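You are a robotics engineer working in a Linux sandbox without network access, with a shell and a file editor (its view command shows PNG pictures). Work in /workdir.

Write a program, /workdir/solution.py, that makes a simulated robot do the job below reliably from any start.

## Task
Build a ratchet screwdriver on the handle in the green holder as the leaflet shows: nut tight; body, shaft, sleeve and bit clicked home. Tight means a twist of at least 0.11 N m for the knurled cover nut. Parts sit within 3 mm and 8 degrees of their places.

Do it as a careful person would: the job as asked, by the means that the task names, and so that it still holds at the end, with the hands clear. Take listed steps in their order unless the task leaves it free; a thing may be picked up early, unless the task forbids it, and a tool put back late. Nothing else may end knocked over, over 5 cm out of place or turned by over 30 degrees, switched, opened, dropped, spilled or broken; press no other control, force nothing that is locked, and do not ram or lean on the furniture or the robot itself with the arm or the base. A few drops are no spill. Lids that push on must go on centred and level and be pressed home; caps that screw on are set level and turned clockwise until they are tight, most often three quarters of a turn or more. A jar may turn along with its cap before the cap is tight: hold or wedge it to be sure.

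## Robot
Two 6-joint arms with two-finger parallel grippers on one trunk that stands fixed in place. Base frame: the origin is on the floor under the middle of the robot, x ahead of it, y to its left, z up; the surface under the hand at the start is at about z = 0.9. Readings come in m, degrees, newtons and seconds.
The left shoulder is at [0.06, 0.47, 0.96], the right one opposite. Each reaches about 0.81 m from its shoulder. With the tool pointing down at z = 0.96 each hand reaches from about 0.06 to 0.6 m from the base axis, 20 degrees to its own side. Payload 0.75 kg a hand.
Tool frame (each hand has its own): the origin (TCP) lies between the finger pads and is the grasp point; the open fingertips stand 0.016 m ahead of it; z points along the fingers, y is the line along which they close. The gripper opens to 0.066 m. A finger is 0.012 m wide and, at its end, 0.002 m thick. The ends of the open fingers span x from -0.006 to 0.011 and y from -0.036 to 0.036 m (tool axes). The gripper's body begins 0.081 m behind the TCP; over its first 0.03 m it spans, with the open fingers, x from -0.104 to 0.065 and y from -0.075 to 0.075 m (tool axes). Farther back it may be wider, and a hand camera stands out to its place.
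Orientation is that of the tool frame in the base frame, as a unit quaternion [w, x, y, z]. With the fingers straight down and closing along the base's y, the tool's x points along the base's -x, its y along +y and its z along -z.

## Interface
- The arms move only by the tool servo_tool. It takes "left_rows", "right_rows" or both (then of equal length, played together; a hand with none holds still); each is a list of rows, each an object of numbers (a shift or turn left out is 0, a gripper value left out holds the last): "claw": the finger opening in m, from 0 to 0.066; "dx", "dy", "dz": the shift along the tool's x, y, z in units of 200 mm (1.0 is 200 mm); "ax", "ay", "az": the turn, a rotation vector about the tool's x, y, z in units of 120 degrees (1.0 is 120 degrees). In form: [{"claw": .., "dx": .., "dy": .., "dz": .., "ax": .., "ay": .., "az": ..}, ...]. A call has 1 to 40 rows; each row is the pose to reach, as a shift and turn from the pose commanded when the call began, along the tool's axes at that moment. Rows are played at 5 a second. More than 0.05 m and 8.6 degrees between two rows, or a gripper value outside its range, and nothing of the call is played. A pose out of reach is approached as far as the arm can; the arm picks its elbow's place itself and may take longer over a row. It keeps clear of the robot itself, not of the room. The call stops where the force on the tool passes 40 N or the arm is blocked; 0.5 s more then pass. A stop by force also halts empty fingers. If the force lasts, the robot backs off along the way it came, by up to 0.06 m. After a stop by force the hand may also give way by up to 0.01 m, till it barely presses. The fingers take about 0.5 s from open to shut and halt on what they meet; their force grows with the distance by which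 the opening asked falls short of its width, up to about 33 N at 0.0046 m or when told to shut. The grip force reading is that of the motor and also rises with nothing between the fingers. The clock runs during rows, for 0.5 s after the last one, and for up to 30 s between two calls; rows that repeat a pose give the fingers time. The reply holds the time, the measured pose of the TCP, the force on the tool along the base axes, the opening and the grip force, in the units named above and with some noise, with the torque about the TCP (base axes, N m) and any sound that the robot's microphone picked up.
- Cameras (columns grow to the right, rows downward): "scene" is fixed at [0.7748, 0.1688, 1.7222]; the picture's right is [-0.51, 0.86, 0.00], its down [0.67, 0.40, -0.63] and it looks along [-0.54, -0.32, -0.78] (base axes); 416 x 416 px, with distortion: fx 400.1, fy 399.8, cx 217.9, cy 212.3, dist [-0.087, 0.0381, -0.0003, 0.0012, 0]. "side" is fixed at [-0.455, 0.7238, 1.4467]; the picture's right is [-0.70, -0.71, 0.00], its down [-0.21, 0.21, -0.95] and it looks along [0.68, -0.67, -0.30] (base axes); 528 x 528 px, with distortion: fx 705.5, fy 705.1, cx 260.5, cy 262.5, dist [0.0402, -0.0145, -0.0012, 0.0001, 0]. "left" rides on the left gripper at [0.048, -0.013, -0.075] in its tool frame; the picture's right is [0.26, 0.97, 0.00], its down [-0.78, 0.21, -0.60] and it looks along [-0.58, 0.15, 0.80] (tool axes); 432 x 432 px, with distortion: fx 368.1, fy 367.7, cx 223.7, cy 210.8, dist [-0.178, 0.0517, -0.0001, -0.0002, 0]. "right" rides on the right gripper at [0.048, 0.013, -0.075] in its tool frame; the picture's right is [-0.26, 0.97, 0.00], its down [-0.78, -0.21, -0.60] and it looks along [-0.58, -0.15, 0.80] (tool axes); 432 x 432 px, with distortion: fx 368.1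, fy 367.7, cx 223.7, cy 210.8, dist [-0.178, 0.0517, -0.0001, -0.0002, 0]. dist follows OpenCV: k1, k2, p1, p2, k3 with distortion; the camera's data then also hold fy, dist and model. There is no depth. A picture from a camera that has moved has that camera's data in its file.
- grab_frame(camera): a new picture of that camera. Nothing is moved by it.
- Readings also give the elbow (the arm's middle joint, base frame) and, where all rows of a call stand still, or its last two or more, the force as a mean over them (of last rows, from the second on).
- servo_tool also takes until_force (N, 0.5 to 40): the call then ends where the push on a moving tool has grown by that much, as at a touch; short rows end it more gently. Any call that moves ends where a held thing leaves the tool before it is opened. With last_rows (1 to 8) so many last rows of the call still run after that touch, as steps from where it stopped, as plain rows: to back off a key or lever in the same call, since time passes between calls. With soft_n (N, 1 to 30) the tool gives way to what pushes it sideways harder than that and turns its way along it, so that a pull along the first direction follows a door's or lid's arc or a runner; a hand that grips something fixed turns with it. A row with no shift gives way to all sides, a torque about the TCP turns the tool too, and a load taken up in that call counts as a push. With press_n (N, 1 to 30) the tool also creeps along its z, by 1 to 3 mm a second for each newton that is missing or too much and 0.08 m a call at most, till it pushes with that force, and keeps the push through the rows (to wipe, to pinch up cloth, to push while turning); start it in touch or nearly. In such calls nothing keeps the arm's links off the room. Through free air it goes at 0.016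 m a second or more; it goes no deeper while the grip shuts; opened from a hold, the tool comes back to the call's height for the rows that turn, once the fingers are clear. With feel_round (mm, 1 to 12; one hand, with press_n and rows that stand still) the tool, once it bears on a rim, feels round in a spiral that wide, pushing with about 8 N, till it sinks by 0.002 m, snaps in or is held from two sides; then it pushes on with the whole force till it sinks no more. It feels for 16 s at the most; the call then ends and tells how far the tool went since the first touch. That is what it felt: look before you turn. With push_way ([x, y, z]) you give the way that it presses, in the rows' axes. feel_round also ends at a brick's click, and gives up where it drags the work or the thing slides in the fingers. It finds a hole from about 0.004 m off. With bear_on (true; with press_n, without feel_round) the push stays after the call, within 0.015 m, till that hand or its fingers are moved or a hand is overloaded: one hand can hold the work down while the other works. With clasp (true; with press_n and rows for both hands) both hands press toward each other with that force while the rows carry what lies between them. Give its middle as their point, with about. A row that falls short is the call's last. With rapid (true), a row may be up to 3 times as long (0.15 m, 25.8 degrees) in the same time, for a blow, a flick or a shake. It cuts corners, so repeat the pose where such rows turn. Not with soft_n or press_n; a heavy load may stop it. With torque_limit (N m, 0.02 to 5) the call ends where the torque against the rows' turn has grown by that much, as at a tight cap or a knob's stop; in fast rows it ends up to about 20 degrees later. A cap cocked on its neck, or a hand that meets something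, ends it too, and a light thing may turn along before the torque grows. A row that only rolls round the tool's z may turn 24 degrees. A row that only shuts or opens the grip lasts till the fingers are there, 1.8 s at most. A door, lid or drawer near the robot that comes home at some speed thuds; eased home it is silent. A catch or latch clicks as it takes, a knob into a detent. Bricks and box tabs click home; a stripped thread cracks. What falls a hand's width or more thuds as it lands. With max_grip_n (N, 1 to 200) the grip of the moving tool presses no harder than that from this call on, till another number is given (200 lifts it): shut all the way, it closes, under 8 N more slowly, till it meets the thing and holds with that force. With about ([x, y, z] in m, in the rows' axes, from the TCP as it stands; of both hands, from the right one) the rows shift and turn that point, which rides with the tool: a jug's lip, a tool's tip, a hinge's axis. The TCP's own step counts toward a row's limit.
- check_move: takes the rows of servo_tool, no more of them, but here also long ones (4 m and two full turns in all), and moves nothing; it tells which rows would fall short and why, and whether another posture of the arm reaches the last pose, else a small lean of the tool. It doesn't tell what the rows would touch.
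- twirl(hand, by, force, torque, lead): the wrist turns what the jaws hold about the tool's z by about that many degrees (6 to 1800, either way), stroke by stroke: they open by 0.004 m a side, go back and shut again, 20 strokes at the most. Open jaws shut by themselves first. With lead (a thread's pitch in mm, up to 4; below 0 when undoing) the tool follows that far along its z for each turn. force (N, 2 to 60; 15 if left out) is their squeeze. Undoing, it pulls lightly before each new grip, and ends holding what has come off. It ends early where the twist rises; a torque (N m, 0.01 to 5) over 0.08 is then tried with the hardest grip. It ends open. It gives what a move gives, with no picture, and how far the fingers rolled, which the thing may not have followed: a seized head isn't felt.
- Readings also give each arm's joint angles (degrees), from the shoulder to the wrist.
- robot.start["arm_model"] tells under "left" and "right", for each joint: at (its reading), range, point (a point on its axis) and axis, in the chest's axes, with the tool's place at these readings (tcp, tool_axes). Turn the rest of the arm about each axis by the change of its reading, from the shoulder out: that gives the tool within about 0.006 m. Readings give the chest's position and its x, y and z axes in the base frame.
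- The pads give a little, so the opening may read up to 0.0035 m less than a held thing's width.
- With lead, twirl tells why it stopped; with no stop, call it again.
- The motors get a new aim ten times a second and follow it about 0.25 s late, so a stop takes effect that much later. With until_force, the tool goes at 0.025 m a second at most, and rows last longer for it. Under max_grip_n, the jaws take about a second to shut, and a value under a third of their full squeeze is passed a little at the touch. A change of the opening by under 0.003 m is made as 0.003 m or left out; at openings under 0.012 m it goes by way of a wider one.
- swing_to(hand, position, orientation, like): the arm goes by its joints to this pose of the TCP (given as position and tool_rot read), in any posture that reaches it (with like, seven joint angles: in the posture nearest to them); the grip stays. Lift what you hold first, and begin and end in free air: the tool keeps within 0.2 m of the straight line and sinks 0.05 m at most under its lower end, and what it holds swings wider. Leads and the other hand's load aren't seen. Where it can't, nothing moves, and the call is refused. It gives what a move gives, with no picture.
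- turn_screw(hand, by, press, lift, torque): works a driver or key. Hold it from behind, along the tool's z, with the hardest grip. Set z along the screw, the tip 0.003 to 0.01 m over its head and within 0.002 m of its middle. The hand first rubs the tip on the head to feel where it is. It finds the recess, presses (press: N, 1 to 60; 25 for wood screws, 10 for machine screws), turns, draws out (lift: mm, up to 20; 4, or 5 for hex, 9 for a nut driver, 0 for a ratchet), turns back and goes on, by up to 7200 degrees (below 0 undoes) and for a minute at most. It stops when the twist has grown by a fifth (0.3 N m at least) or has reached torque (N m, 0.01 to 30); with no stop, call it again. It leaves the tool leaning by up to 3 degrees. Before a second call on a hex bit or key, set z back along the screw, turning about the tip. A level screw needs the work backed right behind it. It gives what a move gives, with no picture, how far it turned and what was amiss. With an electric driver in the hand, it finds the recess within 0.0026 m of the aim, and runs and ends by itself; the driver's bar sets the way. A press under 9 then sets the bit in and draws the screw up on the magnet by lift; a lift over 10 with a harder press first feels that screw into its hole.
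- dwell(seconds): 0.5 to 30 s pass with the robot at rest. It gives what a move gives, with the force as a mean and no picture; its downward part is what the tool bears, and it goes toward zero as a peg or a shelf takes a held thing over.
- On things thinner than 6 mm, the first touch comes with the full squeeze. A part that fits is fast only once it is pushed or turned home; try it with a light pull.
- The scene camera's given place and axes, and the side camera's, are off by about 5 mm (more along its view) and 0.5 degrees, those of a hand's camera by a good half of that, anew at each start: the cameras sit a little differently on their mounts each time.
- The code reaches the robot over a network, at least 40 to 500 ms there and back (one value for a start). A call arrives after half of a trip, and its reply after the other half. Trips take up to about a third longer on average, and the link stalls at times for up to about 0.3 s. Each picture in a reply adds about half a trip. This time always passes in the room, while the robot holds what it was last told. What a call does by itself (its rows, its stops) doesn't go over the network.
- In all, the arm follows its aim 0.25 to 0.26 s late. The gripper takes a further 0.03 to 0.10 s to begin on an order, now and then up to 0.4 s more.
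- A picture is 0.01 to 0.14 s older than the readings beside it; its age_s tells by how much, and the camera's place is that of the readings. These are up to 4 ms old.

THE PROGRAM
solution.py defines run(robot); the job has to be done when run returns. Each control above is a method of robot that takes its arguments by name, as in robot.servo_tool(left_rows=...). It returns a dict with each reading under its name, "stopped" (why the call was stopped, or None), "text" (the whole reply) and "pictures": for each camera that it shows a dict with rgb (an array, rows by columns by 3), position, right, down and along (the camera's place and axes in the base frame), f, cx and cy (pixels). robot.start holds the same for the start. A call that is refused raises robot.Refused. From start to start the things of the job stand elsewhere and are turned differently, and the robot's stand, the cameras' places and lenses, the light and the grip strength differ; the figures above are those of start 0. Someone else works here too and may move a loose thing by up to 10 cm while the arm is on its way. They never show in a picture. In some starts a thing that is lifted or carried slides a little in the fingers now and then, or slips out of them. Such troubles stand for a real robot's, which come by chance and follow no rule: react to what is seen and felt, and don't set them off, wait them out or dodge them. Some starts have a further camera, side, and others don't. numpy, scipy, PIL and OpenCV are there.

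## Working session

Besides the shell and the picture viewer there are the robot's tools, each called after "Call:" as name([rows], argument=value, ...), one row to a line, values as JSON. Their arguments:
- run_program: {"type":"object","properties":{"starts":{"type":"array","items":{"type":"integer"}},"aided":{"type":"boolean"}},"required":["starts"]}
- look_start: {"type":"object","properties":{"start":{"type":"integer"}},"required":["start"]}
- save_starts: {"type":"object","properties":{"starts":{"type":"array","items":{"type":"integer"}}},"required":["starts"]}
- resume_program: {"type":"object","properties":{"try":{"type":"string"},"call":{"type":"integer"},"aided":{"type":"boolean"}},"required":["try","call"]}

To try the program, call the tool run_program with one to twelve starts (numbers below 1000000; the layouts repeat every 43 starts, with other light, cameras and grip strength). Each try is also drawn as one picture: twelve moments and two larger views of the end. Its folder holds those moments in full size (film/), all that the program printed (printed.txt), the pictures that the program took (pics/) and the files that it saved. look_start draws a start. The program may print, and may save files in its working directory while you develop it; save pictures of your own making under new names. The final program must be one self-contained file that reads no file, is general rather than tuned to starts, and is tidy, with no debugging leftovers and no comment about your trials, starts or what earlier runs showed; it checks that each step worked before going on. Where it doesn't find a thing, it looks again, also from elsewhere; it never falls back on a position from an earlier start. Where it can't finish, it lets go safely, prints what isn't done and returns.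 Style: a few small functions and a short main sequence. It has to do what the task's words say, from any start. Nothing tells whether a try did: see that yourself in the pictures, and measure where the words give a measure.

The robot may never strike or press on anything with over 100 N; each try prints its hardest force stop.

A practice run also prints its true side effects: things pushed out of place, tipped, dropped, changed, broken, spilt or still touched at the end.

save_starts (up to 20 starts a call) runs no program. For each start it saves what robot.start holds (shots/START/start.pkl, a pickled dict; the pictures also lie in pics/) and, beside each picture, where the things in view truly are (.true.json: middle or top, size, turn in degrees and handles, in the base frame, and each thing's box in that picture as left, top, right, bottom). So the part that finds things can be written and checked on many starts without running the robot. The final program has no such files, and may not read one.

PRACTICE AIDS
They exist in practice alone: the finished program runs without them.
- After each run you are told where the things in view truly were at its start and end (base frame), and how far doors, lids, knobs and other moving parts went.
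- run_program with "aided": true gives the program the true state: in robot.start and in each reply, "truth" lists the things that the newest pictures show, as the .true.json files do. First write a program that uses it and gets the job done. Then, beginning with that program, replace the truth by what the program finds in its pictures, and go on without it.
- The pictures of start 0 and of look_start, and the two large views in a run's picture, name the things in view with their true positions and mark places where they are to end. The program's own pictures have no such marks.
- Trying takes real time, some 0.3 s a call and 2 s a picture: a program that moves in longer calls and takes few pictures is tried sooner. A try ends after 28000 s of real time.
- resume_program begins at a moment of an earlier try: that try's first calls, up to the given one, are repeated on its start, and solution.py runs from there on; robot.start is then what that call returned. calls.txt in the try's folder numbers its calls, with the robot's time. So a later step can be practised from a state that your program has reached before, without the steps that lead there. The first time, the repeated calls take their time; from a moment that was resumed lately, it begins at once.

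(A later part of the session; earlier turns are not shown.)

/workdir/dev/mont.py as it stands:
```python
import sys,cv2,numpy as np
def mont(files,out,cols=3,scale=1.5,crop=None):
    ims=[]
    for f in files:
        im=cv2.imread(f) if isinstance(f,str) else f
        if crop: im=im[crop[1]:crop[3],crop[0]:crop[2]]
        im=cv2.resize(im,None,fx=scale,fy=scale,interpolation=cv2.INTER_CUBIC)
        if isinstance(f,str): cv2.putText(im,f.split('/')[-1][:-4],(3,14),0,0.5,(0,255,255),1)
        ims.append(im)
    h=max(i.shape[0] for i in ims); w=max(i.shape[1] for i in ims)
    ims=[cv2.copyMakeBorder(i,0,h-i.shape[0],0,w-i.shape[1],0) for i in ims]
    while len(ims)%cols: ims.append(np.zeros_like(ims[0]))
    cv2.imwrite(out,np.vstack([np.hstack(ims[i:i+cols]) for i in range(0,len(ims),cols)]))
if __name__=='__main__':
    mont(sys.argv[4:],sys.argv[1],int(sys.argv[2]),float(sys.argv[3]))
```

```bash
cd /workdir/runs; f=049_start76/log.txt; n=$(grep -n "MOUNT bit" $f | head -1 | cut -d: -f1); tail -n +$n $f | grep -v "^    among" | cut -c1-175 | head -130
```

```text
MOUNT bit call 1214 clock 2560.1 real 2092
 plan bit right cost 150 lean 25 -65 w8 to sleeve up [0.425, -0.063, 1.12] [63, 36, 68, -24, 65, 67] [68, 17, 74, -64, 70, -98] 7s
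   look 273 r d4.0 [2.0 0.8 -0.0 -0.4 -0.6 0.2] 0.75  bit:0.76 [-0.1 -0.7 -0.0 -0.0 -0.0 -0.4] T 
   look 274 r d0.8 [-0.1 -0.4 0.4 0.2 0.2 -0.0] 0.74  bit:0.74 [0.1 0.1 -0.0 -0.0 0.0 -0.1] T 
   look 275 r d0.7 [0.3 -0.2 0.2 0.0 0.1 0.0] 0.78  bit:0.78 [-0.1 0.0 -0.0 -0.0 -0.0 -0.1] T 
  picked F[-1.0, -1.5, -1.4] w4.6
   route bit 5 [ 0.  0. 60.] [0. 0. 5.] 3s
   look 276 r d6.0 [0.0 0.0 0.0 0.0 0.0 0.0] 0.00/0.00 sleeve:-1.00 bit:-1.00 [0.0 0.0 0.0 0.0 0.0 0.0] T 
   look 277 r d6.0 [0.0 0.0 0.0 0.0 0.0 0.0] 0.00/0.00 sleeve:-1.00 bit:-1.00 [0.0 0.0 0.0 0.0 0.0 0.0] T 
   route bit 3 [ 0.  0. 12.] [0. 0. 0.] 0s
   look 278 r d6.0 [0.0 0.0 0.0 0.0 0.0 0.0] 0.00/0.00 sleeve:-1.00 bit:-1.00 [0.0 0.0 0.0 0.0 0.0 0.0] T 
   look 279 r d6.0 [0.0 0.0 0.0 0.0 0.0 0.0] 0.51 sleeve:-1.00 bit:0.65 [-0.0 0.0 0.1 0.2 0.1 -0.1] T 
   look 280 r d6.0 [0.0 0.0 0.0 0.0 0.0 0.0] 0.52 sleeve:-1.00 bit:0.65 [0.0 -0.0 0.0 0.1 0.1 -0.0] T 
   look 281 r d6.0 [0.0 0.0 0.0 0.0 0.0 0.0] 0.53 sleeve:-1.00 bit:0.66 [0.0 0.0 0.0 0.1 0.1 -0.0] T 
   route bit 3 [0. 0. 9.] [0. 0. 0.] 0s
   look 282 r d6.0 [0.0 0.0 0.0 0.0 0.0 0.0] 0.51 sleeve:-1.00 bit:0.64 [-0.0 -0.0 -0.0 -0.2 -0.0 0.1] T 
   route bit 3 [ 0.  0. 13.] [0. 0. 0.] 0s
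   look 283 r d6.0 [0.0 0.0 0.0 0.0 0.0 0.0] 0.52 sleeve:-1.00 bit:0.66 [0.0 -0.0 0.0 -0.0 0.1 0.0] T 
   route bit 3 [ 0.  0. 12.] [0. 0. 0.] 0s
   look 284 r d6.0 [0.0 0.0 0.0 0.0 0.0 0.0] 0.50 sleeve:-1.00 bit:0.63 [-0.0 -0.0 -0.1 -0.2 -0.1 0.2] T 
   route bit 3 [ 0.  0. 12.] [0. 0. 0.] 0s
   look 285 r d6.0 [0.0 0.0 0.0 0.0 0.0 0.0] 0.49/0.00 sleeve:-1.00 bit:0.62 [0.0 0.0 0.0 0.2 0.2 -0.1] T 
   look 286 r d6.0 [0.0 0.0 0.0 0.0 0.0 0.0] 0.58 sleeve:-1.00 bit:0.70 [-0.0 -0.0 -0.0 -0.1 -0.0 0.1] T 
   look 287 r d6.0 [0.0 0.0 0.0 0.0 0.0 0.0] 0.58 sleeve:-1.00 bit:0.70 [0.0 -0.0 0.0 -0.0 0.0 0.0] T 
   route bit 3 [ 0.  0. 13.] [0. 0. 0.] 0s
   look 288 r d6.0 [0.1 0.0 0.0 -0.2 -0.1 0.5] 0.80 sleeve:-1.00 bit:0.62 [0.1 -0.1 -0.2 -0.9 -0.3 0.5] T 
   route bit 3 [ 0.  0. 12.] [0. 0. 0.] 0s
   look 289 r d6.0 [-0.0 -0.0 -0.0 0.0 0.1 -0.0] 0.81 sleeve:-1.00 bit:0.63 [-0.1 0.0 0.1 0.1 -0.0 0.1] T 
   route bit 3 [ 0.  0. 11.] [0. 0. 0.] 0s
   look 290 r d6.0 [0.1 0.0 0.0 0.0 -0.1 -0.1] 0.81 sleeve:-1.00 bit:0.64 [-0.0 -0.0 -0.1 -0.5 -0.1 0.3] T 
   route bit 3 [ 0.  0. 11.] [0. 0. 0.] 0s
   look 291 r d6.0 [-0.0 -0.0 -0.0 0.0 0.1 -0.0] 0.82 sleeve:-1.00 bit:0.64 [-0.0 0.0 0.0 -0.0 -0.1 0.1] T 
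   look 292 r d0.5 [-0.0 -0.0 -0.0 -0.0 0.0 0.0] 0.82 sleeve:-1.00 bit:0.64 [-0.0 -0.0 0.0 -0.1 -0.0 0.1] T 
   look 293 r d0.5 [0.0 0.0 0.0 -0.0 -0.0 0.0] 0.82 sleeve:-1.00 bit:0.64 [-0.0 -0.0 -0.0 -0.0 -0.0 0.0] T 
   route bit 3 [ 0.  0. 10.] [0. 0. 0.] 0s
   look 294 r d6.0 [-0.1 -0.0 -0.0 0.0 0.1 -0.0] 0.82 sleeve:-1.00 bit:0.63 [0.0 0.0 0.0 0.1 0.1 -0.1] T 
   route bit 3 [ 0.  0. 11.] [0. 0. 0.] 0s
   look 295 r d6.0 [-0.0 -0.0 -0.0 -0.0 0.1 0.0] 0.82 sleeve:-1.00 bit:0.66 [-0.0 -0.0 -0.0 -0.0 0.1 -0.0] T 
   route bit 3 [ 0.  0. 11.] [0. 0. 0.] 0s
   look 296 r d6.0 [-0.1 -0.0 -0.0 0.0 0.1 -0.0] 0.82 sleeve:-1.00 bit:0.63 [0.0 0.0 0.0 0.1 0.1 -0.1] T 
!! the bit does not go in call 1271
 recover ['bit', None] [4.2, 21.1]
   route bit 3 [-34.  75.   8.] [-30. -11.  30.] 3s
   look 297 r d6.0 [0.0 0.0 0.0 0.0 0.0 0.0] 0.47/0.55 board:-1.00 bit:0.66 [0.4 0.1 0.7 0.4 2.3 -0.7] T 
   look 298 r d6.0 [0.0 0.0 0.0 0.0 0.0 0.0] 0.42/0.41 board:-1.00 bit:0.54 [-0.1 0.0 0.0 0.1 0.2 -0.1] T 
  release [1.7 0.3 1.6 -1.0 -0.0 -0.1] F[-1.7, -2.8, 0.3] w4.2
MOUNT bit call 1286 clock 2717.8 real 2210
 find bit
   look 299 l d1.5 [0.6 2.6 0.2 0.2 -0.5 -0.1] 0.67  bit:0.48 [-2.0 6.6 -0.0 0.1 0.3 1.1] T 
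   look 300 l d0.5 [0.0 0.0 -0.0 -0.0 -0.0 -0.0] 0.72  bit:0.52 [0.0 -0.0 -0.0 0.1 0.1 -0.3] T 
 found [0.348 0.066 0.904] T 
 plan bit right cost 146 lean 25 -65 w8 to sleeve up [0.424, -0.062, 1.12] [62, 33, 72, -1, 50, 2] [61, 4, 92, -58, 41, -111] 8s
   look 301 r d6.0 [-3.3 -0.3 4.0 -0.2 0.7 0.0] 0.69  bit:0.55 [-0.2 -0.0 -0.0 0.1 0.2 0.3] T 
   look 302 r d0.8 [-0.4 -0.5 -0.4 0.1 -0.1 0.0] 0.60  bit:0.47 [0.0 0.2 -0.0 -0.0 0.0 0.2] T 
   look 303 r d0.7 [-0.2 -0.3 -0.0 -0.0 -0.1 0.0] 0.60  bit:0.45 [-0.0 0.2 -0.0 -0.0 0.0 0.2] T 
  picked F[1.5, 6.8, 0.3] w5.8
   route bit 5 [ 0.  0. 60.] [0. 0. 5.] 3s
   look 304 r d4.0 [1.2 1.2 -3.4 -1.4 -0.2 -0.7] 0.63/0.68 sleeve:0.59 bit:0.54 [0.5 0.4 1.1 2.9 -3.0 -1.6] T 
   look 305 r d1.7 [-0.1 -0.6 -0.6 -0.2 -0.0 0.0] 0.74 sleeve:0.60 bit:0.61 [0.1 -0.0 -0.0 0.1 -0.2 0.0] T 
     enter [1.2 0.7 -3.5 -0.2 0.1 -0.5] F[-0.1, -0.4, -0.9] w5.8 18 None
     sink [0.3 0.9 3.4 0.2 -1.0 0.5] F[0.2, 2.2, 5.6] w5.8 3 False
   look 306 r d1.0 [0.0 -0.2 0.1 -0.1 0.1 0.0] 0.66/0.65 sleeve:0.44 bit:0.44 [-0.0 -0.0 -0.0 -0.0 -0.1 0.0] T 
   look 307 r d0.5 [-0.0 -0.0 0.0 0.0 -0.0 -0.0] 0.81 sleeve:0.59 bit:0.64 [-0.0 -0.0 -0.1 -0.1 -0.1 0.1] T 
   route bit 3 [ 0.  0. 21.] [0. 0. 0.] 0s
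   look 308 r d1.4 [0.5 -1.2 -0.7 -1.1 -0.5 -0.2] 0.68 sleeve:0.60 bit:0.60 [-0.1 -0.0 -0.1 0.0 -0.6 0.1] T 
   look 309 r d0.5 [0.0 0.0 -0.0 0.0 -0.0 -0.0] 0.77 sleeve:0.59 bit:0.60 [-0.1 0.0 0.0 -0.0 -0.2 0.1] T 
   look 310 r d0.5 [-0.0 0.0 -0.0 0.0 0.0 -0.0] 0.77 sleeve:0.60 bit:0.60 [-0.0 0.0 0.0 0.0 -0.1 0.0] T 
   look 311 r d1.2 [-0.0 -0.1 -0.5 0.0 0.1 -0.0] 0.76 sleeve:0.62 bit:0.60 [0.0 -0.0 -0.0 0.0 -0.1 -0.0] T 
     enter [2.3 1.5 -0.8 -0.7 -0.6 -0.1] F[-0.7, -1.2, 0.6] w5.8 7 None
     sink [0.4 -0.4 6.1 0.4 -1.2 0.3] F[-0.8, 0.5, 5.0] w5.8 3 False
   look 312 r d1.0 [-0.0 -0.0 -0.1 -0.0 -0.0 -0.0] 0.73 sleeve:0.59 bit:0.52 [0.0 -0.0 -0.0 0.1 -0.0 -0.0] T 
   look 313 r d0.5 [0.0 -0.0 -0.0 0.0 0.0 -0.0] 0.75 sleeve:0.61 bit:0.52 [-0.0 0.0 0.0 0.7 -0.1 -0.3] T 
   route bit 3 [ 0.  0. 24.] [0. 0. 0.] 0s
   look 314 r d1.2 [-0.2 0.2 -0.0 0.1 0.1 0.0] 0.71 sleeve:-1.00 bit:0.49 [-0.5 0.1 0.1 0.7 0.7 -0.4] T 
   route bit 3 [ 0.  0. 14.] [0. 0. 0.] 0s
   look 315 r d6.0 [-0.2 0.1 -0.1 0.1 0.2 -0.0] 0.73 sleeve:-1.00 bit:0.52 [0.0 0.0 0.1 0.5 0.2 -0.3] T 
   route bit 3 [ 0.  0. 12.] [0. 0. 0.] 0s
   look 316 r d6.0 [-0.2 -0.0 -0.1 0.1 0.2 -0.2] 0.75 sleeve:-1.00 bit:0.58 [0.0 -0.0 0.0 -0.2 0.2 0.0] T 
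   route bit 3 [ 0.  0. 12.] [0. 0. 0.] 0s
   look 317 r d6.0 [-0.0 -0.0 -0.0 -0.0 0.0 0.1] 0.68 sleeve:-1.00 bit:0.48 [-0.0 -0.0 -0.1 -0.0 -0.2 0.1] T 
   look 318 r d0.5 [-0.0 -0.0 -0.0 -0.0 0.0 0.0] 0.76 sleeve:-1.00 bit:0.63 [0.0 0.0 0.0 0.2 -0.0 -0.1] T 
   look 319 r d0.5 [-0.0 -0.0 -0.0 -0.0 0.0 0.0] 0.76 sleeve:-1.00 bit:0.63 [-0.0 -0.0 -0.0 0.1 -0.0 -0.0] T 
   route bit 3 [ 0.  0. 10.] [0. 0. 0.] 1s
   look 320 r d6.0 [0.9 -2.7 0.9 0.9 0.0 0.2] 0.85 sleeve:-1.00 bit:0.48 [-0.0 0.0 -0.0 0.3 0.3 -0.2] T 
   route bit 3 [ 0.  0. 12.] [0. 0. 0.] 0s
   look 321 r d6.0 [0.2 0.2 0.2 -0.2 0.1 0.1] 0.85/0.85 sleeve:-1.00 bit:0.45 [0.1 -0.1 -0.3 -0.5 -0.2 0.2] T 
   route bit 3 [ 0.  0. 11.] [0. 0. 0.] 0s
   look 322 r d6.0 [-0.2 0.1 0.1 -0.1 0.1 0.0] 0.85 sleeve:-1.00 bit:0.45 [0.1 0.0 -0.0 0.1 0.2 -0.1] T 
   route bit 3 [ 0.  0. 11.] [0. 0. 0.] 0s
   look 323 r d6.0 [0.5 -0.2 -0.5 -0.0 0.1 -0.0] 0.85 sleeve:-1.00 bit:0.48 [-0.0 -0.0 -0.2 -0.4 0.0 0.1] T 
   look 324 r d0.5 [-0.0 0.0 -0.0 -0.0 0.0 0.0] 0.88 sleeve:-1.00 bit:0.56 [-0.0 0.0 0.0 0.0 0.1 -0.1] T 
   look 325 r d0.5 [0.0 -0.0 -0.0 -0.0 -0.0 0.0] 0.88 sleeve:-1.00 bit:0.58 [0.0 0.0 0.0 -0.0 0.0 -0.0] T 
   route bit 3 [0. 0. 8.] [0. 0. 0.] 4s
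   look 326 r d6.0 [1.1 0.1 -3.5 -0.4 0.1 -0.3] 0.87 sleeve:-1.00 bit:0.52 [-0.1 -0.1 -0.2 -0.8 -0.2 0.4] T 
   route bit 3 [ 0.  0. 16.] [0. 0. 0.] 0s
   look 327 r d6.0 [-0.5 0.1 -0.3 0.0 -0.1 0.0] 0.86/0.88 sleeve:-1.00 bit:0.45 [-0.1 -0.0 -0.2 -0.2 -0.4 0.2] T 
   route bit 3 [ 0.  0. 11.] [0. 0. 0.] 0s
   look 328 r d6.0 [-0.3 0.3 0.2 -0.1 0.1 0.0] 0.87 sleeve:-1.00 bit:0.52 [-0.1 -0.0 -0.2 -0.4 -0.4 0.3] T 
!! the bit does not go in call 1388
 recover ['bit', None] [5.1, 65.8]
   route bit 3 [0. 0. 0.] [ -4.  -3. 262.] 2s
   look 329 r d6.0 [-1.7 1.1 6.1 -2.7 -0.7 0.6] 0.62 board:-1.00 bit:0.53 [0.0 0.1 0.2 0.5 0.1 -0.2] T 
   look 330 r d1.1 [-0.0 1.8 1.9 0.2 0.3 -0.3] 0.49/0.65 board:-1.00 bit:0.48 [-0.1 -0.1 -0.4 -1.3 -0.7 0.7] T 
  release [2.3 1.4 5.4 0.2 -0.3 -0.1] F[-0.9, -1.4, 3.8] w5.1
MOUNT bit call 1402 clock 2994.6 real 2409
 find bit
   look 331 r d2.9 [0.8 -0.0 0.5 -0.3 0.2 0.9] 0.64  bit:0.58 [-2.6 -3.0 -0.0 -0.1 -0.2 2.1] T 
   look 332 r d0.5 [0.0 -0.0 0.0 -0.0 0.0 0.0] 0.66  bit:0.60 [-0.0 -0.0 0.0 -0.0 -0.0 0.0] T 
 found [ 0.448 -0.148  0.903] T 
 plan bit right cost 170 lean 20 -70 w8 to sleeve up [0.423, -0.065, 1.12] [39, 18, 96, 1, 46, -4] [36, 2, 99, 70, 34, 100] 7s
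   look 333 r d2.6 [1.1 -0.3 0.3 0.2 0.1 0.2] 0.54  bit:0.46 [0.2 -0.5 0.0 -0.2 -0.2 0.0] T 
   look 334 r d0.8 [0.8 -0.4 -2.6 0.5 0.7 0.1] 0.36/0.38  bit:0.41 [-0.3 0.4 0.0 -1.0 -1.5 -0.9] T 
   look 335 r d1.0 [-1.7 -1.0 0.8 0.9 0.5 0.2] 0.39/0.46  bit:0.51 [0.4 0.2 -0.0 -1.1 -0.6 -2.3] T 
  picked F[-0.8, 0.3, -0.2] w5.8
   route bit 3 [  0.   0. 243.] [0. 0. 0.] 3s
   look 336 r d4.0 [-1.3 -0.2 0.1 0.1 -0.2 -0.1] 0.73 sleeve:0.68 bit:0.46 [-0.0 0.2 0.1 2.9 0.6 -1.4] T 
   look 337 r d0.9 [-0.0 -0.3 -0.0 -0.1 0.0 -0.1] 0.75 sleeve:0.61 bit:0.56 [0.1 0.0 0.1 0.3 0.5 -0.2] T 
     enter [0.9 0.9 -1.7 0.1 0.1 0.1] F[1.1, 1.0, 2.5] w5.8 5 None
     sink [0.3 0.2 5.3 1.2 -0.4 -0.4] F[0.8, 0.7, 4.9] w5.8 3 False
   look 338 r d1.0 [0.4 0.1 0.2 0.1 -0.1 0.1] 0.75 sleeve:0.46 bit:0.57 [-0.0 -0.0 -0.0 0.3 0.3 -0.1] T 
   route bit 3 [ 0.  0. 26.] [0. 0. 0.] 0s
   look 339 r d1.5 [-0.4 -0.7 -0.3 0.0 -0.1 -0.1] 0.76 sleeve:0.68 bit:0.54 [-0.0 0.0 -0.2 1.0 0.1 -0.5] T 
   look 340 r d0.5 [-0.0 0.0 -0.0 -0.0 0.0 -0.0] 0.84 sleeve:0.69 bit:0.73 [0.1 -0.0 -0.2 0.8 0.2 -0.2] T 
   look 341 r d0.5 [0.0 -0.0 -0.0 0.0 0.0 -0.0] 0.84 sleeve:0.67 bit:0.74 [0.1 -0.0 -0.1 0.4 0.2 -0.0] T 
   look 342 r d1.2 [0.1 0.1 -0.0 0.1 0.0 0.1] 0.84 sleeve:0.65 bit:0.73 [-0.1 0.0 0.0 0.1 -0.0 0.0] T 
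     enter [0.9 0.2 2.3 0.0 -0.3 -0.1] F[-1.5, -0.2, 4.1] w5.8 5 None
   route bit 3 [ 0.  0. 24.] [0. 0. 0.] 0s
   look 343 r d0.9 [-0.2 -0.4 -0.2 -0.1 -0.0 -0.1] 0.84 sleeve:0.61 bit:0.73 [0.0 -0.0 0.1 -0.1 0.2 0.0] T 
   look 344 r d0.8 [-0.4 -0.1 0.2 0.1 0.1 0.0] 0.82 sleeve:0.58 bit:0.72 [-0.0 -0.0 -0.0 -0.1 -0.1 0.1] T 
     enter [1.5 0.0 2.8 0.5 0.4 -0.3] F[-0.1, -0.2, 2.1] w5.8 20 None
```

```bash
cd /workdir/runs; f=049_start76/log.txt; n=$(grep -n "look 344 " $f | head -1 | cut -d: -f1); tail -n +$n $f | grep -v "^    among" | cut -c1-165 | head -70 | tail -50; cat 049_start76/printed.txt | tail -5; cd ..; R=runs/049_start76; python dev/mont.py v/a.png 4 0.55 $R/276*.jpg $R/282*.jpg $R/288*.jpg $R/304*.jpg $R/314*.jpg $R/320*.jpg $R/337*.jpg $R/343*.jpg
```

```text
   look 344 r d0.8 [-0.4 -0.1 0.2 0.1 0.1 0.0] 0.82 sleeve:0.58 bit:0.72 [-0.0 -0.0 -0.0 -0.1 -0.1 0.1] T 
     enter [1.5 0.0 2.8 0.5 0.4 -0.3] F[-0.1, -0.2, 2.1] w5.8 20 None
   route bit 3 [ 0.  0. 26.] [0. 0. 0.] 0s
   look 345 r d0.9 [-0.3 -0.4 -0.1 -0.0 0.1 0.1] 0.84 sleeve:0.63 bit:0.73 [-0.0 -0.0 0.1 -0.2 0.1 0.1] T 
   look 346 r d1.0 [-0.1 -0.1 0.2 0.0 -0.0 -0.1] 0.84 sleeve:0.59 bit:0.73 [0.0 -0.0 0.0 -0.1 0.1 0.1] T 
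     enter [2.5 0.2 2.6 1.6 1.6 -1.0] F[0.0, -0.9, 4.1] w5.8 10 None
   route bit 3 [ 0.  0. 25.] [0. 0. 0.] 0s
   look 347 r d1.0 [-0.0 0.0 -0.0 0.1 -0.0 -0.0] 0.84 sleeve:0.64 bit:0.73 [0.0 0.0 -0.0 -0.1 0.0 0.1] T 
   look 348 r d2.2 [-0.2 0.4 0.2 -0.2 0.1 -0.2] 0.86 sleeve:0.60 bit:0.72 [-0.0 0.0 -0.1 -0.1 -0.2 0.1] T 
     enter [1.8 2.2 2.8 0.8 0.8 -0.4] F[0.5, -0.3, 4.0] w5.8 18 None
   route bit 3 [ 0.  0. 27.] [0. 0. 0.] 0s
   look 349 r d2.1 [-0.4 -0.6 -0.1 -0.0 0.1 0.0] 0.85 sleeve:0.69 bit:0.74 [-0.0 -0.0 0.1 -0.3 0.2 0.1] T 
   look 350 r d0.5 [-0.0 -0.0 -0.0 0.0 0.0 -0.0] 0.86 sleeve:0.69 bit:0.74 [-0.0 -0.0 0.1 -0.1 -0.1 -0.0] T 
   look 351 r d0.5 [-0.0 -0.0 -0.0 -0.0 -0.0 0.0] 0.86 sleeve:0.69 bit:0.74 [-0.0 -0.0 0.0 0.0 -0.0 -0.0] T 
   look 352 r d2.4 [0.1 -0.1 0.0 0.1 -0.2 0.1] 0.76/0.81 sleeve:0.49 bit:0.62 [-0.6 -0.2 0.1 -3.3 -1.3 1.5] T 
     < 1533 stopped in row 6 (right hand): the held thing left the tool; the commanded pose is now the measured one heard: thud
    SEND right from [ 43.  -3. 103.  55.  18. 118.] now [ 43.  -3. 103.  57.  18. 117.] [ 43.  -3.   0. 103.  57.  18. 117.] n 6
        [ 43.  -3. 103.  55.  18. 118.] [ 0.406 -0.079  1.145]
        [ 43.  -3. 103.  55.  18. 118.] [ 0.407 -0.078  1.144]
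        [ 43.  -3. 103.  55.  18. 118.] [ 0.407 -0.078  1.141]
        [ 43.  -3. 103.  55.  18. 118.] [ 0.407 -0.078  1.141]
        [ 43.  -3. 103.  55.  18. 118.] [ 0.407 -0.078  1.141]
        [ 43.  -4. 103.  55.  18. 118.] [ 0.405 -0.08   1.15 ]
        [ 43.  -4. 103.  55.  18. 118.] [ 0.405 -0.08   1.15 ]
!! stopped in row 6 (right hand): the held thing left the tool; the commanded pose is now the measured one call 1533
 recover ['bit', None] [0.0, 65.8]
     < 1534 stopped in row 1 (right hand): the held thing left the tool; the commanded pose is now the measured one
    SEND right from [ 43.  -3. 103.  57.  18. 117.] now [ 43.  -3. 103.  56.  18. 117.] [ 43.  -3.   0. 103.  56.  18. 117.] n 2
        [ 43.  -4. 103.  57.  18. 117.] [ 0.404 -0.08   1.155]
        [ 43.  -4. 103.  57.  18. 117.] [ 0.404 -0.08   1.155]
        [ 43.  -4. 103.  57.  18. 117.] [ 0.404 -0.08   1.155]
!! stopped in row 1 (right hand): the held thing left the tool; the commanded pose is now the measured one call 1534
 recover ['bit', None] [0.0, 65.8]
MOUNT bit call 1538 clock 3239.2 real 2570
 find bit
   look 353 r d0.5 [0.0 -0.0 0.0 -0.0 -0.0 -0.0] 0.72/0.72  bit:0.31 [0.0 -0.0 -0.2 -0.0 0.0 0.2] T 
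   look 354 r d0.5 [0.0 -0.0 -0.0 0.0 -0.0 0.0] 0.72/0.72 holder:-1.00 bit:0.37 [0.0 -0.0 -0.2 0.0 0.0 -0.0] T 
 found [ 0.425 -0.065  1.118] T 
   look 355 r d0.5 [0.1 -0.1 0.9 0.1 -0.1 -0.0] 0.70/0.71  bit:0.32 [-0.0 0.0 -1.4 -0.1 -0.1 0.0] T 
   look 356 r d1.9 [0.6 -1.7 -0.4 -0.1 0.0 0.0] 0.74/0.76  bit:0.37 [0.1 -0.1 -1.6 0.2 0.2 0.0] T 
   look 357 r d0.9 [-0.5 -1.3 -0.2 -0.0 0.1 -0.1] 0.70/0.72  bit:0.37 [-0.0 -0.0 -2.0 0.0 -0.1 -0.0] T 
   look 358 r d0.9 [-0.2 -0.7 0.0 0.1 0.1 -0.1] 0.70/0.74  bit:0.40 [-0.1 0.1 -2.4 0.5 0.5 0.4] T 
DONE bit yaw 3 T 
END calls 1557 real 2603
stopped in row 6 (left hand): the held thing left the tool; the commanded pose is now the measured one
the bit does not go in
the bit does not go in
stopped in row 6 (right hand): the held thing left the tool; the commanded pose is now the measured one
stopped in row 1 (right hand): the held thing left the tool; the commanded pose is now the measured one
```

View /workdir/v/a.png

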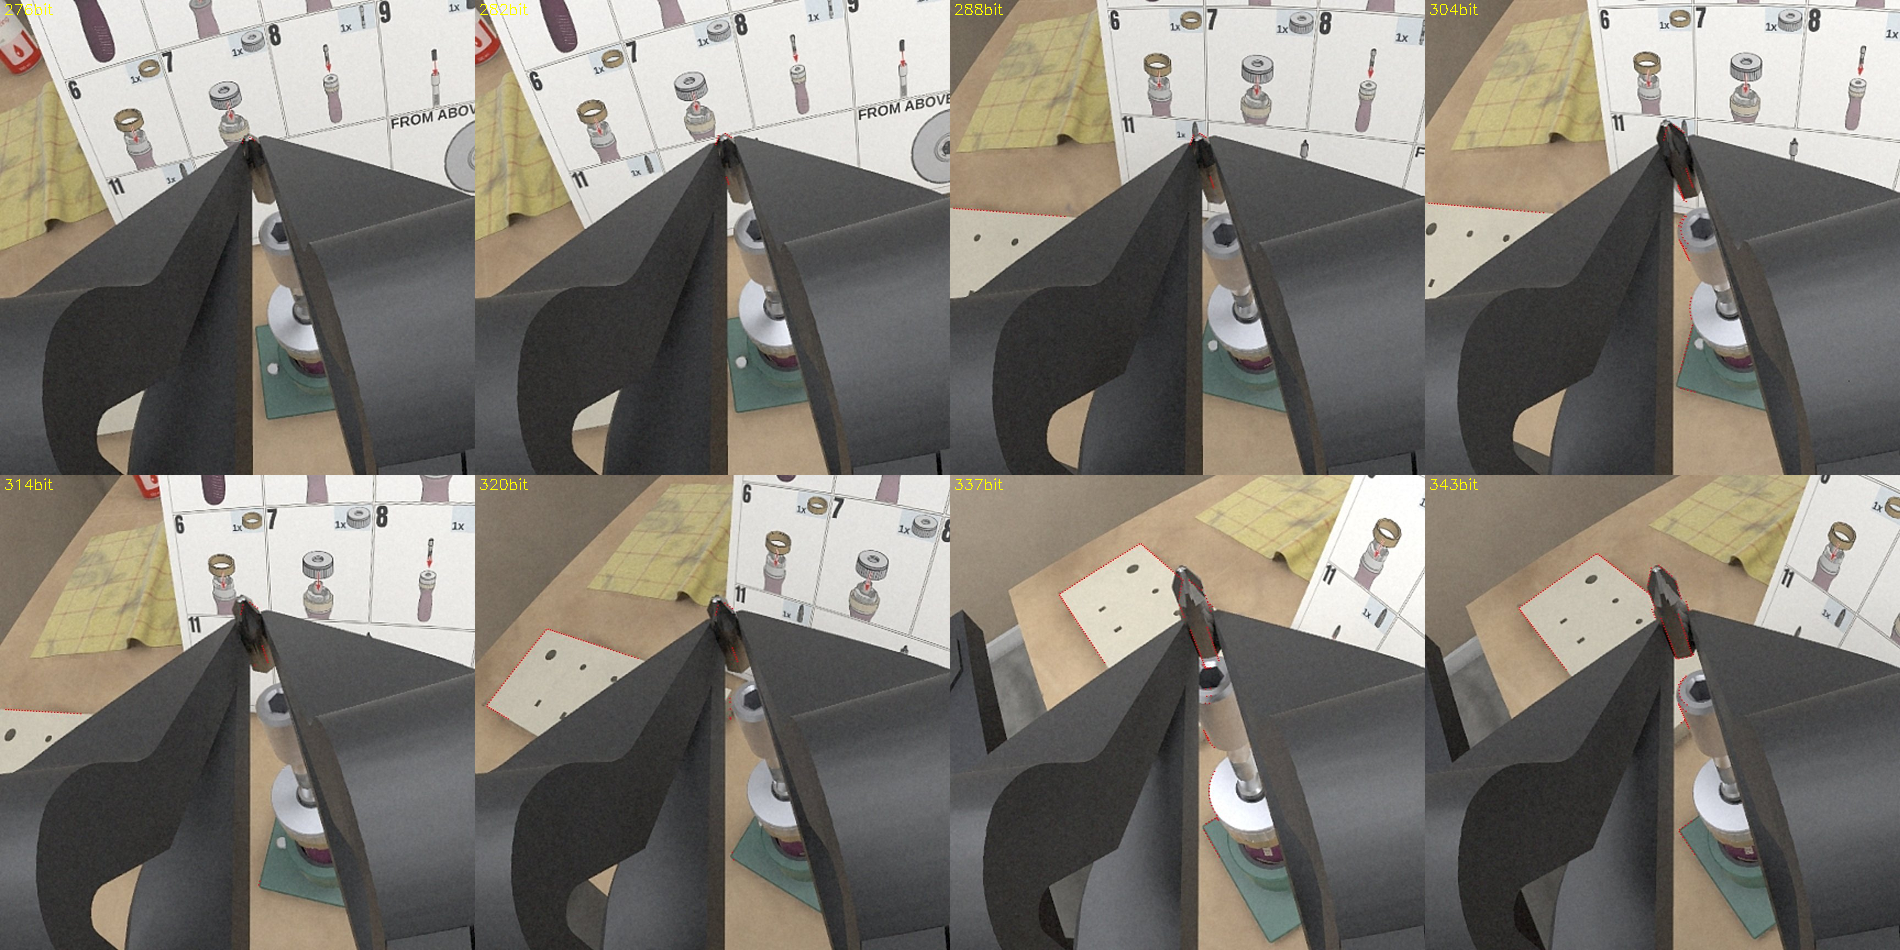

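```bash
cd /workdir/src; cat f_plan.py e_bench.py
```

```text
# ---------------------------------------------------------------- planning

# picks, holds: the tool's poses in the part's frame, before and after the fingers have shut and so turned the part square
Grasps = namedtuple('Grasps', 'picks holds widths costs')
# onward: for a stand, [(hand, grasps with the cost of the rest of the way, obstacles)]
Place = namedtuple('Place', 'parent poses mouth depth onward', defaults=(0, 0, ()))
Move = namedtuple('Move', 'cost hand pick hold width place target', defaults=[None] * 6)
RELAY = 50
LEANS = np.array([pointing(0, lean) @ inv(TIP @ shift(x=np.clip(lean / 10, -4.5, 4.5))) for lean in range(-50, 61, 5)])
CORNERS = np.c_[np.r_[oblong(0, 24, -81) - [105, 0, 0], oblong(66, 24, -68), oblong(32, 75, -72)] * MM, np.ones(12)].T


def strain(hand, tools):
    """How awkward the poses are for the arm and its camera; 1000 and more is too awkward."""
    _, shoulder, elbow, twist, pitch, roll = joints(hand.side, shift(z=25) @ tools).T / DEG
    beyond = np.max([33 - elbow, elbow - 165, shoulder - 62, 20 - pitch, pitch - 120, abs(roll) - 158, abs(twist) - 150,
                     8 - ((tools[..., 2, :] @ CORNERS).min(-1).T - TABLE) / MM, 100 * tools[..., 2, 2].T + 30], axis=0)
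    view = np.arccos(np.clip(-(tools @ hand.mount)[..., 2, 2].T, -1, 1)) / DEG
    return (np.maximum(0, 62 - elbow) + 0.05 * abs(roll) + 0.1 * abs(twist) + 0.4 * abs(view - 45)
            + 0.5 * np.maximum(0, view - 58) + 2 * np.maximum(0, beyond + 10) + 1000 * (beyond > 0)).T


def crowding(obstacles, hand, tool, opening):
    """What it costs that the hand comes close to something as it goes down to this pose."""
    room = obstacles.room(hand, tool, opening)
    if room > -0.8:
        room = min(room, obstacles.room(hand, shift(z=35) @ tool, opening))
    return 8 * max(0, 2.5 - room) + 1000 * (room < -0.8)


def lying(part):
    """The part's pose as it lies along x, with its middle over the origin."""
    roll = -azimuth(part.local[2]) if isinstance(part.parent, Hand) else 90 * part.name.startswith('pawl')
    pose = spin(y=90 + 5.5 * (part.name == 'body')) @ shift(z=-part.kind.height / 2) @ spin(z=roll)
    return frame([0, 0, -apply(pose, part.shape.skin)[:, 2].min()]) @ pose


def grasps(part, pose):
    """The ways to take the part as it stands, lies or stands on its head in this pose; their costs vary after trouble."""
    kind, high, sites = part.kind, 0.72 * part.kind.height, []
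    if abs(pose[2, 2]) > 0.7:
        for along in [kind.grip] if upright(pose) else (high, 0.3 * kind.height):
            level = shift(z=along) @ spin(x=180 * (not upright(pose))) @ spin(z=30 * (kind.symmetry == 60))
            skin = apply(inv(level), part.shape.skin) / MM
            sites += [(site, site, np.ptp(skin[skin[:, 2] > -2, 1]), 0) for site in turned(pose @ level, kind.step)]
    else:
        width, middle, floor = max(kind.width, 7.5), kind.height / 2, apply(pose, part.shape.skin)[:, 2].min()
        spots = [(kind.grip, 0, 0, 0, width, 0), (high, 0, 0, 0, width, 10)]
        spots += [(middle, skew, 0, 0, width * 1.1 + 0.25 * abs(skew), 30 + abs(skew)) for skew in (-35, -18, 18, 35)]
        if kind.height < 32:
            spots += [(middle, 90, 90, aside, kind.height, 30 + 4 * abs(aside)) for aside in (-2.5, 0, 2.5)]
            spots.append((3, 0, 0, 0, width, 70))
        for (along, before, after, aside, across, cost), heading, side in product(spots, (0, 180), (0, 15, -15)):
            site = frame((pose @ shift(z=along))[:3, 3]) @ spin(z=azimuth(pose[:, 2]) + heading)
            sink = min((site[2, 3] - floor) / MM - 1.2 - abs(side) / 12, 3)
            sites.append((*(site @ spin(z=skew) @ shift(x=aside, z=-sink) @ spin(x=side) for skew in (before, after)),
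                          across, cost + abs(side)))
    picks, holds = (np.vstack([inv(pose) @ site[k] @ LEANS for site in sites]) for k in (0, 1))
    widths, extras = (np.repeat([site[k] for site in sites], len(LEANS)) for k in (2, 3))
    return Grasps(picks, holds, widths, extras + np.random.uniform(0, 300 * part.leeway, len(picks)))


def only(ways, chosen):
    return Grasps(*(column[chosen] for column in ways))


def square(ways):
    """Those of the ways in which the fingers close straight across the part's axis."""
    return only(ways, abs(ways.picks[:, 2, 1]) < 0.1)


def watchful(hand, ways):
    """Those of the ways in which the camera sees the spot under the part's foot; flat fingers are only for a far reach."""
    eyes = ways.holds @ hand.mount
    spot = np.linalg.inv(eyes) @ [0, 0, -8 * MM, 1]
    ways = ways._replace(costs=ways.costs + 100 * (ways.holds[:, 2, 2] > -0.8))
    return square(only(ways, (abs(spot[:, 1]) < 0.52 * spot[:, 2]) & (eyes[:, 2, 2] > -0.9)))


def costs(hand, ways, poses):
    return ways.costs + strain(hand, poses[:, None] @ ways.holds)


def usable(hand, ways, poses, obstacles, gaps):
    """Those of the ways that suit the part in one of these poses, with what that costs added.

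    The fingers stand open by the first of the gaps for which there is room."""
    tools = poses[:, None] @ ways.picks
    table = ways.costs + strain(hand, tools)
    for row, k in np.argwhere(table < 1000):
        extras = (crowding(obstacles, hand, tools[row, k], ways.widths[k] + gap) + 20 * (gaps[0] - gap) for gap in gaps)
        table[row, k] += next((extra for extra in extras if extra < 1000), 1000)
    return only(ways._replace(costs=table.min(0)), table.min(0) < 1000)


def rests(place):
    """For each pose of a place, a column of the least that the way on from there can cost."""
    tables = [RELAY + costs(hand, ways, place.poses) for hand, ways, _ in place.onward]
    return np.hstack(tables or [np.zeros((len(place.poses), 1))]).min(1, initial=1000, keepdims=True)


def easiest(hand, ways, place, obstacles, limit=1000):
    """The easiest of the ways to hold the part at the place; it has no hand if none costs less than the limit."""
    poses, rest, best = shift(z=place.depth) @ place.poses, rests(place), Move(limit)
    if rest.min(initial=1000) + ways.costs.min(initial=1000) >= limit:
        return best
    table = costs(hand, ways, poses) + rest
    for count, (row, k) in enumerate(zip(*np.unravel_index(np.argsort(table, axis=None)[:4000], table.shape))):
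        if table[row, k] + 0.1 * count >= best.cost:
            break
        cost = table[row, k] + crowding(obstacles, hand, poses[row] @ ways.holds[k], ways.widths[k] + 6)
        if cost < best.cost and place.onward:
            cost += RELAY - rest[row, 0] + min(easiest(other, next_ways, Place(None, place.poses[[row]]), later).cost
                                               for other, next_ways, later in place.onward)
        if cost < best.cost:
            best = Move(cost, hand, ways.picks[k], ways.holds[k], ways.widths[k], place, place.poses[row])
    return best


def stand(bench, part, attitude, obstacles):
    """The free places round the holder and on the board where the part can be set down in this attitude."""
    spots, poses = bench.ground(bench.area((-0.085, 0.05), (-0.15, 0.45), 20)), [np.zeros((0, 4, 4))]
    for spot, turning in product(spots[spots[:, 1] < 0.12], turned(np.eye(4), 20) @ attitude):
        pose = frame(spot) @ turning
        points = apply(pose, part.shape.skin)
        foot = points[points[:, 2] < spot[2] + 2 * MM]
        if (min(bench.on_board(foot).min(), bench.off_holes(foot).min() - 4) > 5 if bench.footing(pose)
                else bench.on_board(points).max() < -10):
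            if part.shape.distance(apply(inv(pose), obstacles.near(pose))).min(initial=1) > 8 * MM:
                poses.append(pose[None])
    return Place(None, np.vstack(poses))


def spare_hole(bench):
    return Place(bench.board, turned(bench.board.pose() @ shift(*SPARE_HOLE, -8), 30), 8, 2)


def next_move(bench, part, later=None):
    """The easiest move of the part to its seat, or else to a stand from which it gets there, now or on the later bench.

    Parts go to their seats from upright; what lies is stood up first, and what stands on its head is laid down before that."""
    kind, source, later, right = part.kind, part.pose(), later or bench, bench.right
    now, then = Obstacles(bench.known(but=part), 10 * part.leeway), Obstacles(later.known(but=part))
    seat = Place(bench.host(part), turned(later.seat(part), kind.symmetry), kind.mouth, kind.depth)
    moves = [easiest(right, usable(right, watchful(right, grasps(part, source)), source[None], then, [9, 6]), seat, then)]
    if moves[0].cost < RELAY + 10:
        return moves[0]
    last = usable(right, watchful(right, grasps(part, np.eye(4))), shift(z=kind.depth) @ seat.poses, then, [6])
    standing = spare_hole(bench) if kind.name == 'shaft' else stand(bench, part, np.eye(4), now)
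    standing, raising = standing._replace(onward=[(right, last, then)]), square(grasps(part, lying(part)))
    onward = [(hand, raising._replace(costs=(costs(hand, raising, standing.poses) + rests(standing)).min(0, initial=1000)), then)
              for hand in bench.hands]
    ways = {hand: usable(hand, grasps(part, source), source[None], now, [9, 4]) for hand in bench.hands}
    for place, hand in product((standing, stand(bench, part, lying(part), now)._replace(onward=onward)), bench.hands):
        moves.append(easiest(hand, ways[hand], place, now, min(move.cost for move in moves)))
    return min(moves, key=lambda move: move.cost)


def within_reach(hand, pose, elbow=31):
    """The pose, drawn toward the shoulder as far as the arm needs to reach it."""
    while joints(hand.side, pose)[2] < elbow * DEG:
        pose = frame(0.01 * (SHOULDER[hand.side] - pose[:3, 3]) * [1, 1, 0.3]) @ pose
    return pose


def detours(start, goal):
    """Poses by which a way may lead, with a cost: ever higher and nearer to the robot, low for a stretch, and then anywhere."""
    top = max(start[2, 3], goal[2, 3])
    for rise, back in sorted(product((0, 25, 50, 90, 140, 200), (0, 60, 130)), key=sum):
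        yield [shift(-back, 0, rise + (top - end[2, 3]) / MM) @ end for end in (start, goal)], 0
    for rise, share, over in product((10, 35, 60), (0.75, 0.5, 0.25), (5, 30)) if top - start[2, 3] > 0.08 else ():
        foot = nudged(start, share * change(start, goal) * [1, 1, 0, 1, 1, 1])
        yield [shift(z=rise) @ start, shift(z=rise) @ foot, shift(z=over + (top - start[2, 3]) / MM) @ foot, shift(z=over) @ goal], 0
    for count in range(400):
        yield [shift(*np.random.uniform((-130, -130, 0), (30, 130, 200))) @ end for end in (start, goal)], 10 + 0.1 * count


def route(hand, goal, opening, obstacles, load):
    """The poses of a short way to the goal that is clear of the obstacles and keeps a load low over the table."""
    def from_ends(tool):
        return min(np.linalg.norm((tool - end)[:3, 3]) for end in (start, goal))

    def risk(tool):
        return 40 * np.exp(-obstacles.room(hand, tool, opening, load) / 5)

    start, best = hand.pose(), (200, None)
    for detour, cost in detours(start, goal):
        if cost > best[0]:
            break
        poses = [within_reach(hand, pose) for pose in detour] + [within_reach(hand, goal, 25)]
        way = hand.way(poses, 25)
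        x, _, z = (way @ TIP)[:, :3, 3].T
        cost += 0.3 * len(way) + bool(load) * (10 * (z - TABLE) + 40 * np.maximum(0, min(x[0], x[-1]) - x)).sum()
        tools = [tool for tool in sorted(way, key=from_ends) if from_ends(tool) > 0.015]
        if (cost < best[0] and abs(np.diff(joints(hand.side, way), axis=0)).max() < 30 * DEG
                and all(risk(tool) < min(best[0] - cost, 70) for tool in tools)):
            best = min(best, (cost + np.linalg.norm([*map(risk, tools)]), poses), key=lambda option: option[0])
    require(best[1], 'the way is blocked')
    return best[1]


def vantage(bench, points, distance, leans):
    """The hand and the pose from which its camera sees most of the points, from above and from this distance or farther."""
    obstacles, best = Obstacles(bench.known()), (1000, None, None)
    for share, hand in product((1, 1.25, 1.6), bench.hands):
        back = frame(-(hand.mount @ frame([0, 0, share * distance]))[:3, 3])
        tools = np.array([frame(points.mean(0)) @ pointing(heading, lean) @ back
                          for heading in np.arange(0, 360, 20) + np.random.uniform(20) for lean in leans])
        for cost, tool in sorted(zip(strain(hand, tools) + 120 * (share - 1), tools), key=lambda option: option[0]):
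            if cost < best[0]:
                cost += 200 * (1 - obstacles.seen(hand, tool, points).mean())
            if cost < best[0] and obstacles.room(hand, tool, 66) > 70 * distance:
                best = cost, hand, tool
    return best[1:]


# ---------------------------------------------------------------- what is known of the bench

class Thing:
    """Something rigid, whose pose is kept relative to what carries it."""

    def __init__(self, name, shape, parent=None, local=np.eye(4), kind=None):
        self.name, self.shape, self.parent, self.local, self.kind = name, shape, parent, local, kind
        self.known, self.missed, self.misfits, self.width, self.leeway = False, False, 0, 0, 0

    def pose(self):
        return self.parent.pose() @ self.local if self.parent else self.local

    def root(self):
        return self.parent.root() if isinstance(self.parent, Thing) else self

    def points(self):
        return apply(self.pose(), self.shape.skin)

    def shown(self, matches, least, unseen=True):
        """Whether its edges are matched this well; less is asked of one that has proved hard to see."""
        return bool(matches[self] > least - min(self.leeway, 0.15)) if self in matches else unseen

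    def put(self, parent, pose):
        self.parent, self.local = parent, inv(parent.pose()) @ pose if parent else pose


class Bench:
    def __init__(self, robot):
        self.robot, self.left, self.right = robot, Hand(robot, 'left'), Hand(robot, 'right')
        self.hands = self.right, self.left
        self.board, self.holder = Thing('board', board_shape()), Thing('holder', holder_shape())
        self.leaflet = Thing('leaflet', leaflet_shape())
        self.handle = Thing('handle', handle_shape(), self.holder, shift(z=8))
        self.parts = [Thing(kind.name, SHAPES[kind.name.split()[0]], kind.rack and self.board, shift(*kind.rack or ()), kind)
                      for kind in KINDS]
        self.things = [self.board, self.holder, self.leaflet, self.handle, *self.parts]

    def known(self, but=None):
        return [thing for thing in self.things if thing.known and thing is not but]

    def host(self, part):
        return next(thing for thing in self.things if thing.name == part.kind.host)

    def seat(self, part):
        return self.host(part).pose() @ shift(*part.kind.seat)

    def finished(self, but):
        """A copy with the other parts on their seats."""
        later = copy(self)
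        later.things = [copy(thing) if thing.kind and thing is not but else thing for thing in self.things]
        for part in later.known(but):
            if part.kind:
                part.parent, part.local = later.host(part), shift(*part.kind.seat)
        return later

    def load(self, hand):
        return next((part for part in self.parts if part.parent is hand), None)

    def on_board(self, points):
        """How many mm inside the board's outline the points lie."""
        return (BOARD - abs(apply(inv(self.board.pose()), points)[..., :2]) / MM).min(-1)

    def footing(self, pose):
        """What carries a loose part in this pose: the board, or else nothing."""
        return self.board if pose[2, 3] > TABLE + 0.02 and self.on_board(pose[:3, 3]) > -10 else None

    def off_holes(self, points):
        """How many mm from the nearest of the board's holes the points lie."""
        return np.linalg.norm(apply(inv(self.board.pose()), points)[:, None, :2] / MM - HOLES, axis=2).min(1)

    def area(self, xs, ys, step):
        """A grid of spots on the table, laid out along the axes of the holder, which is screwed to it."""
        return apply(self.holder.pose(), grid(xs, ys, step, 0))

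    def ground(self, points):
        """The spots under these points: on the board, on the holder's foot or on the table."""
        on_foot = (abs(apply(inv(self.holder.pose()), points)[:, :2]) < [37.5 * MM, 49.5 * MM]).all(1)
        return np.c_[points[:, :2], np.where(self.on_board(points) > 0, self.board.pose()[2, 3], TABLE + 7.8 * MM * on_foot)]


class Obstacles:
    """Things that the hands have to keep clear of, but for so many mm of leeway."""

    def __init__(self, things, leeway=0):
        self.shapes, self.leeway = [(thing.shape, thing.pose()) for thing in things], leeway
        self.large = [(shape, inv(pose)) for shape, pose in self.shapes if np.ptp(shape.skin, axis=0).max() > 0.09]
        self.points, self.rooms = np.vstack([np.zeros((0, 3)), *(thing.points() for thing in things)]), {}

    def gaps(self, points):
        """How far the points lie outside each of the large ones."""
        return np.array([shape.distance(apply(back, points)) for shape, back in self.large])

    def room(self, hand, tool, opening, load=None):
        """The gap in mm between them and the hand with its load, less an allowance that grows away from the fingertips."""
        def least(gaps, points):
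            allowance = np.minimum(0.06 * np.linalg.norm(points - (tool @ TIP)[:3, 3], axis=1), 10 * MM)
            return (gaps - allowance).min(initial=1) / MM

        key = hand.side, opening, (tool.round(5) + 0).tobytes()
        if key not in self.rooms:
            limbs = hand.limbs(tool, opening) + ([(load.shape, tool @ load.local)] if load else [])
            own = np.vstack([apply(pose, shape.skin) for shape, pose in limbs]) + [0, 0, 2 * MM]
            gaps = [least(gap, own) for gap in (own[:, 2] - TABLE, *self.gaps(own))]
            for shape, pose in limbs:
                local = apply(inv(pose), self.points)
                near = ((local > shape.skin.min(0) - 0.03) & (local < shape.skin.max(0) + 0.03)).all(1)
                gaps.append(least(shape.distance(local[near]), self.points[near]))
            self.rooms[key] = min(gaps) + self.leeway
        return self.rooms[key]

    def near(self, pose):
        """Their points near a pose, other than those of the board."""
        return self.points[(abs(self.points - pose[:3, 3]).max(1) < 0.09) & (abs(self.points[:, 2] - TABLE - 0.025) > 1e-4)]

    def seen(self, hand, tool, points, opening=66):
        """Which of the points the hand's camera would see."""
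        camera = tool @ hand.mount
        local = apply(inv(camera), points)
        seen = abs(local[:, :2]).max(1) < 0.52 * local[:, 2]
        for shape, pose in self.shapes + hand.fingers(tool, opening):
            seen[seen] = ~shape.hides((inv(pose) @ camera)[:3, 3], apply(inv(pose), points[seen]), -0.2 * MM)
        return seen
```

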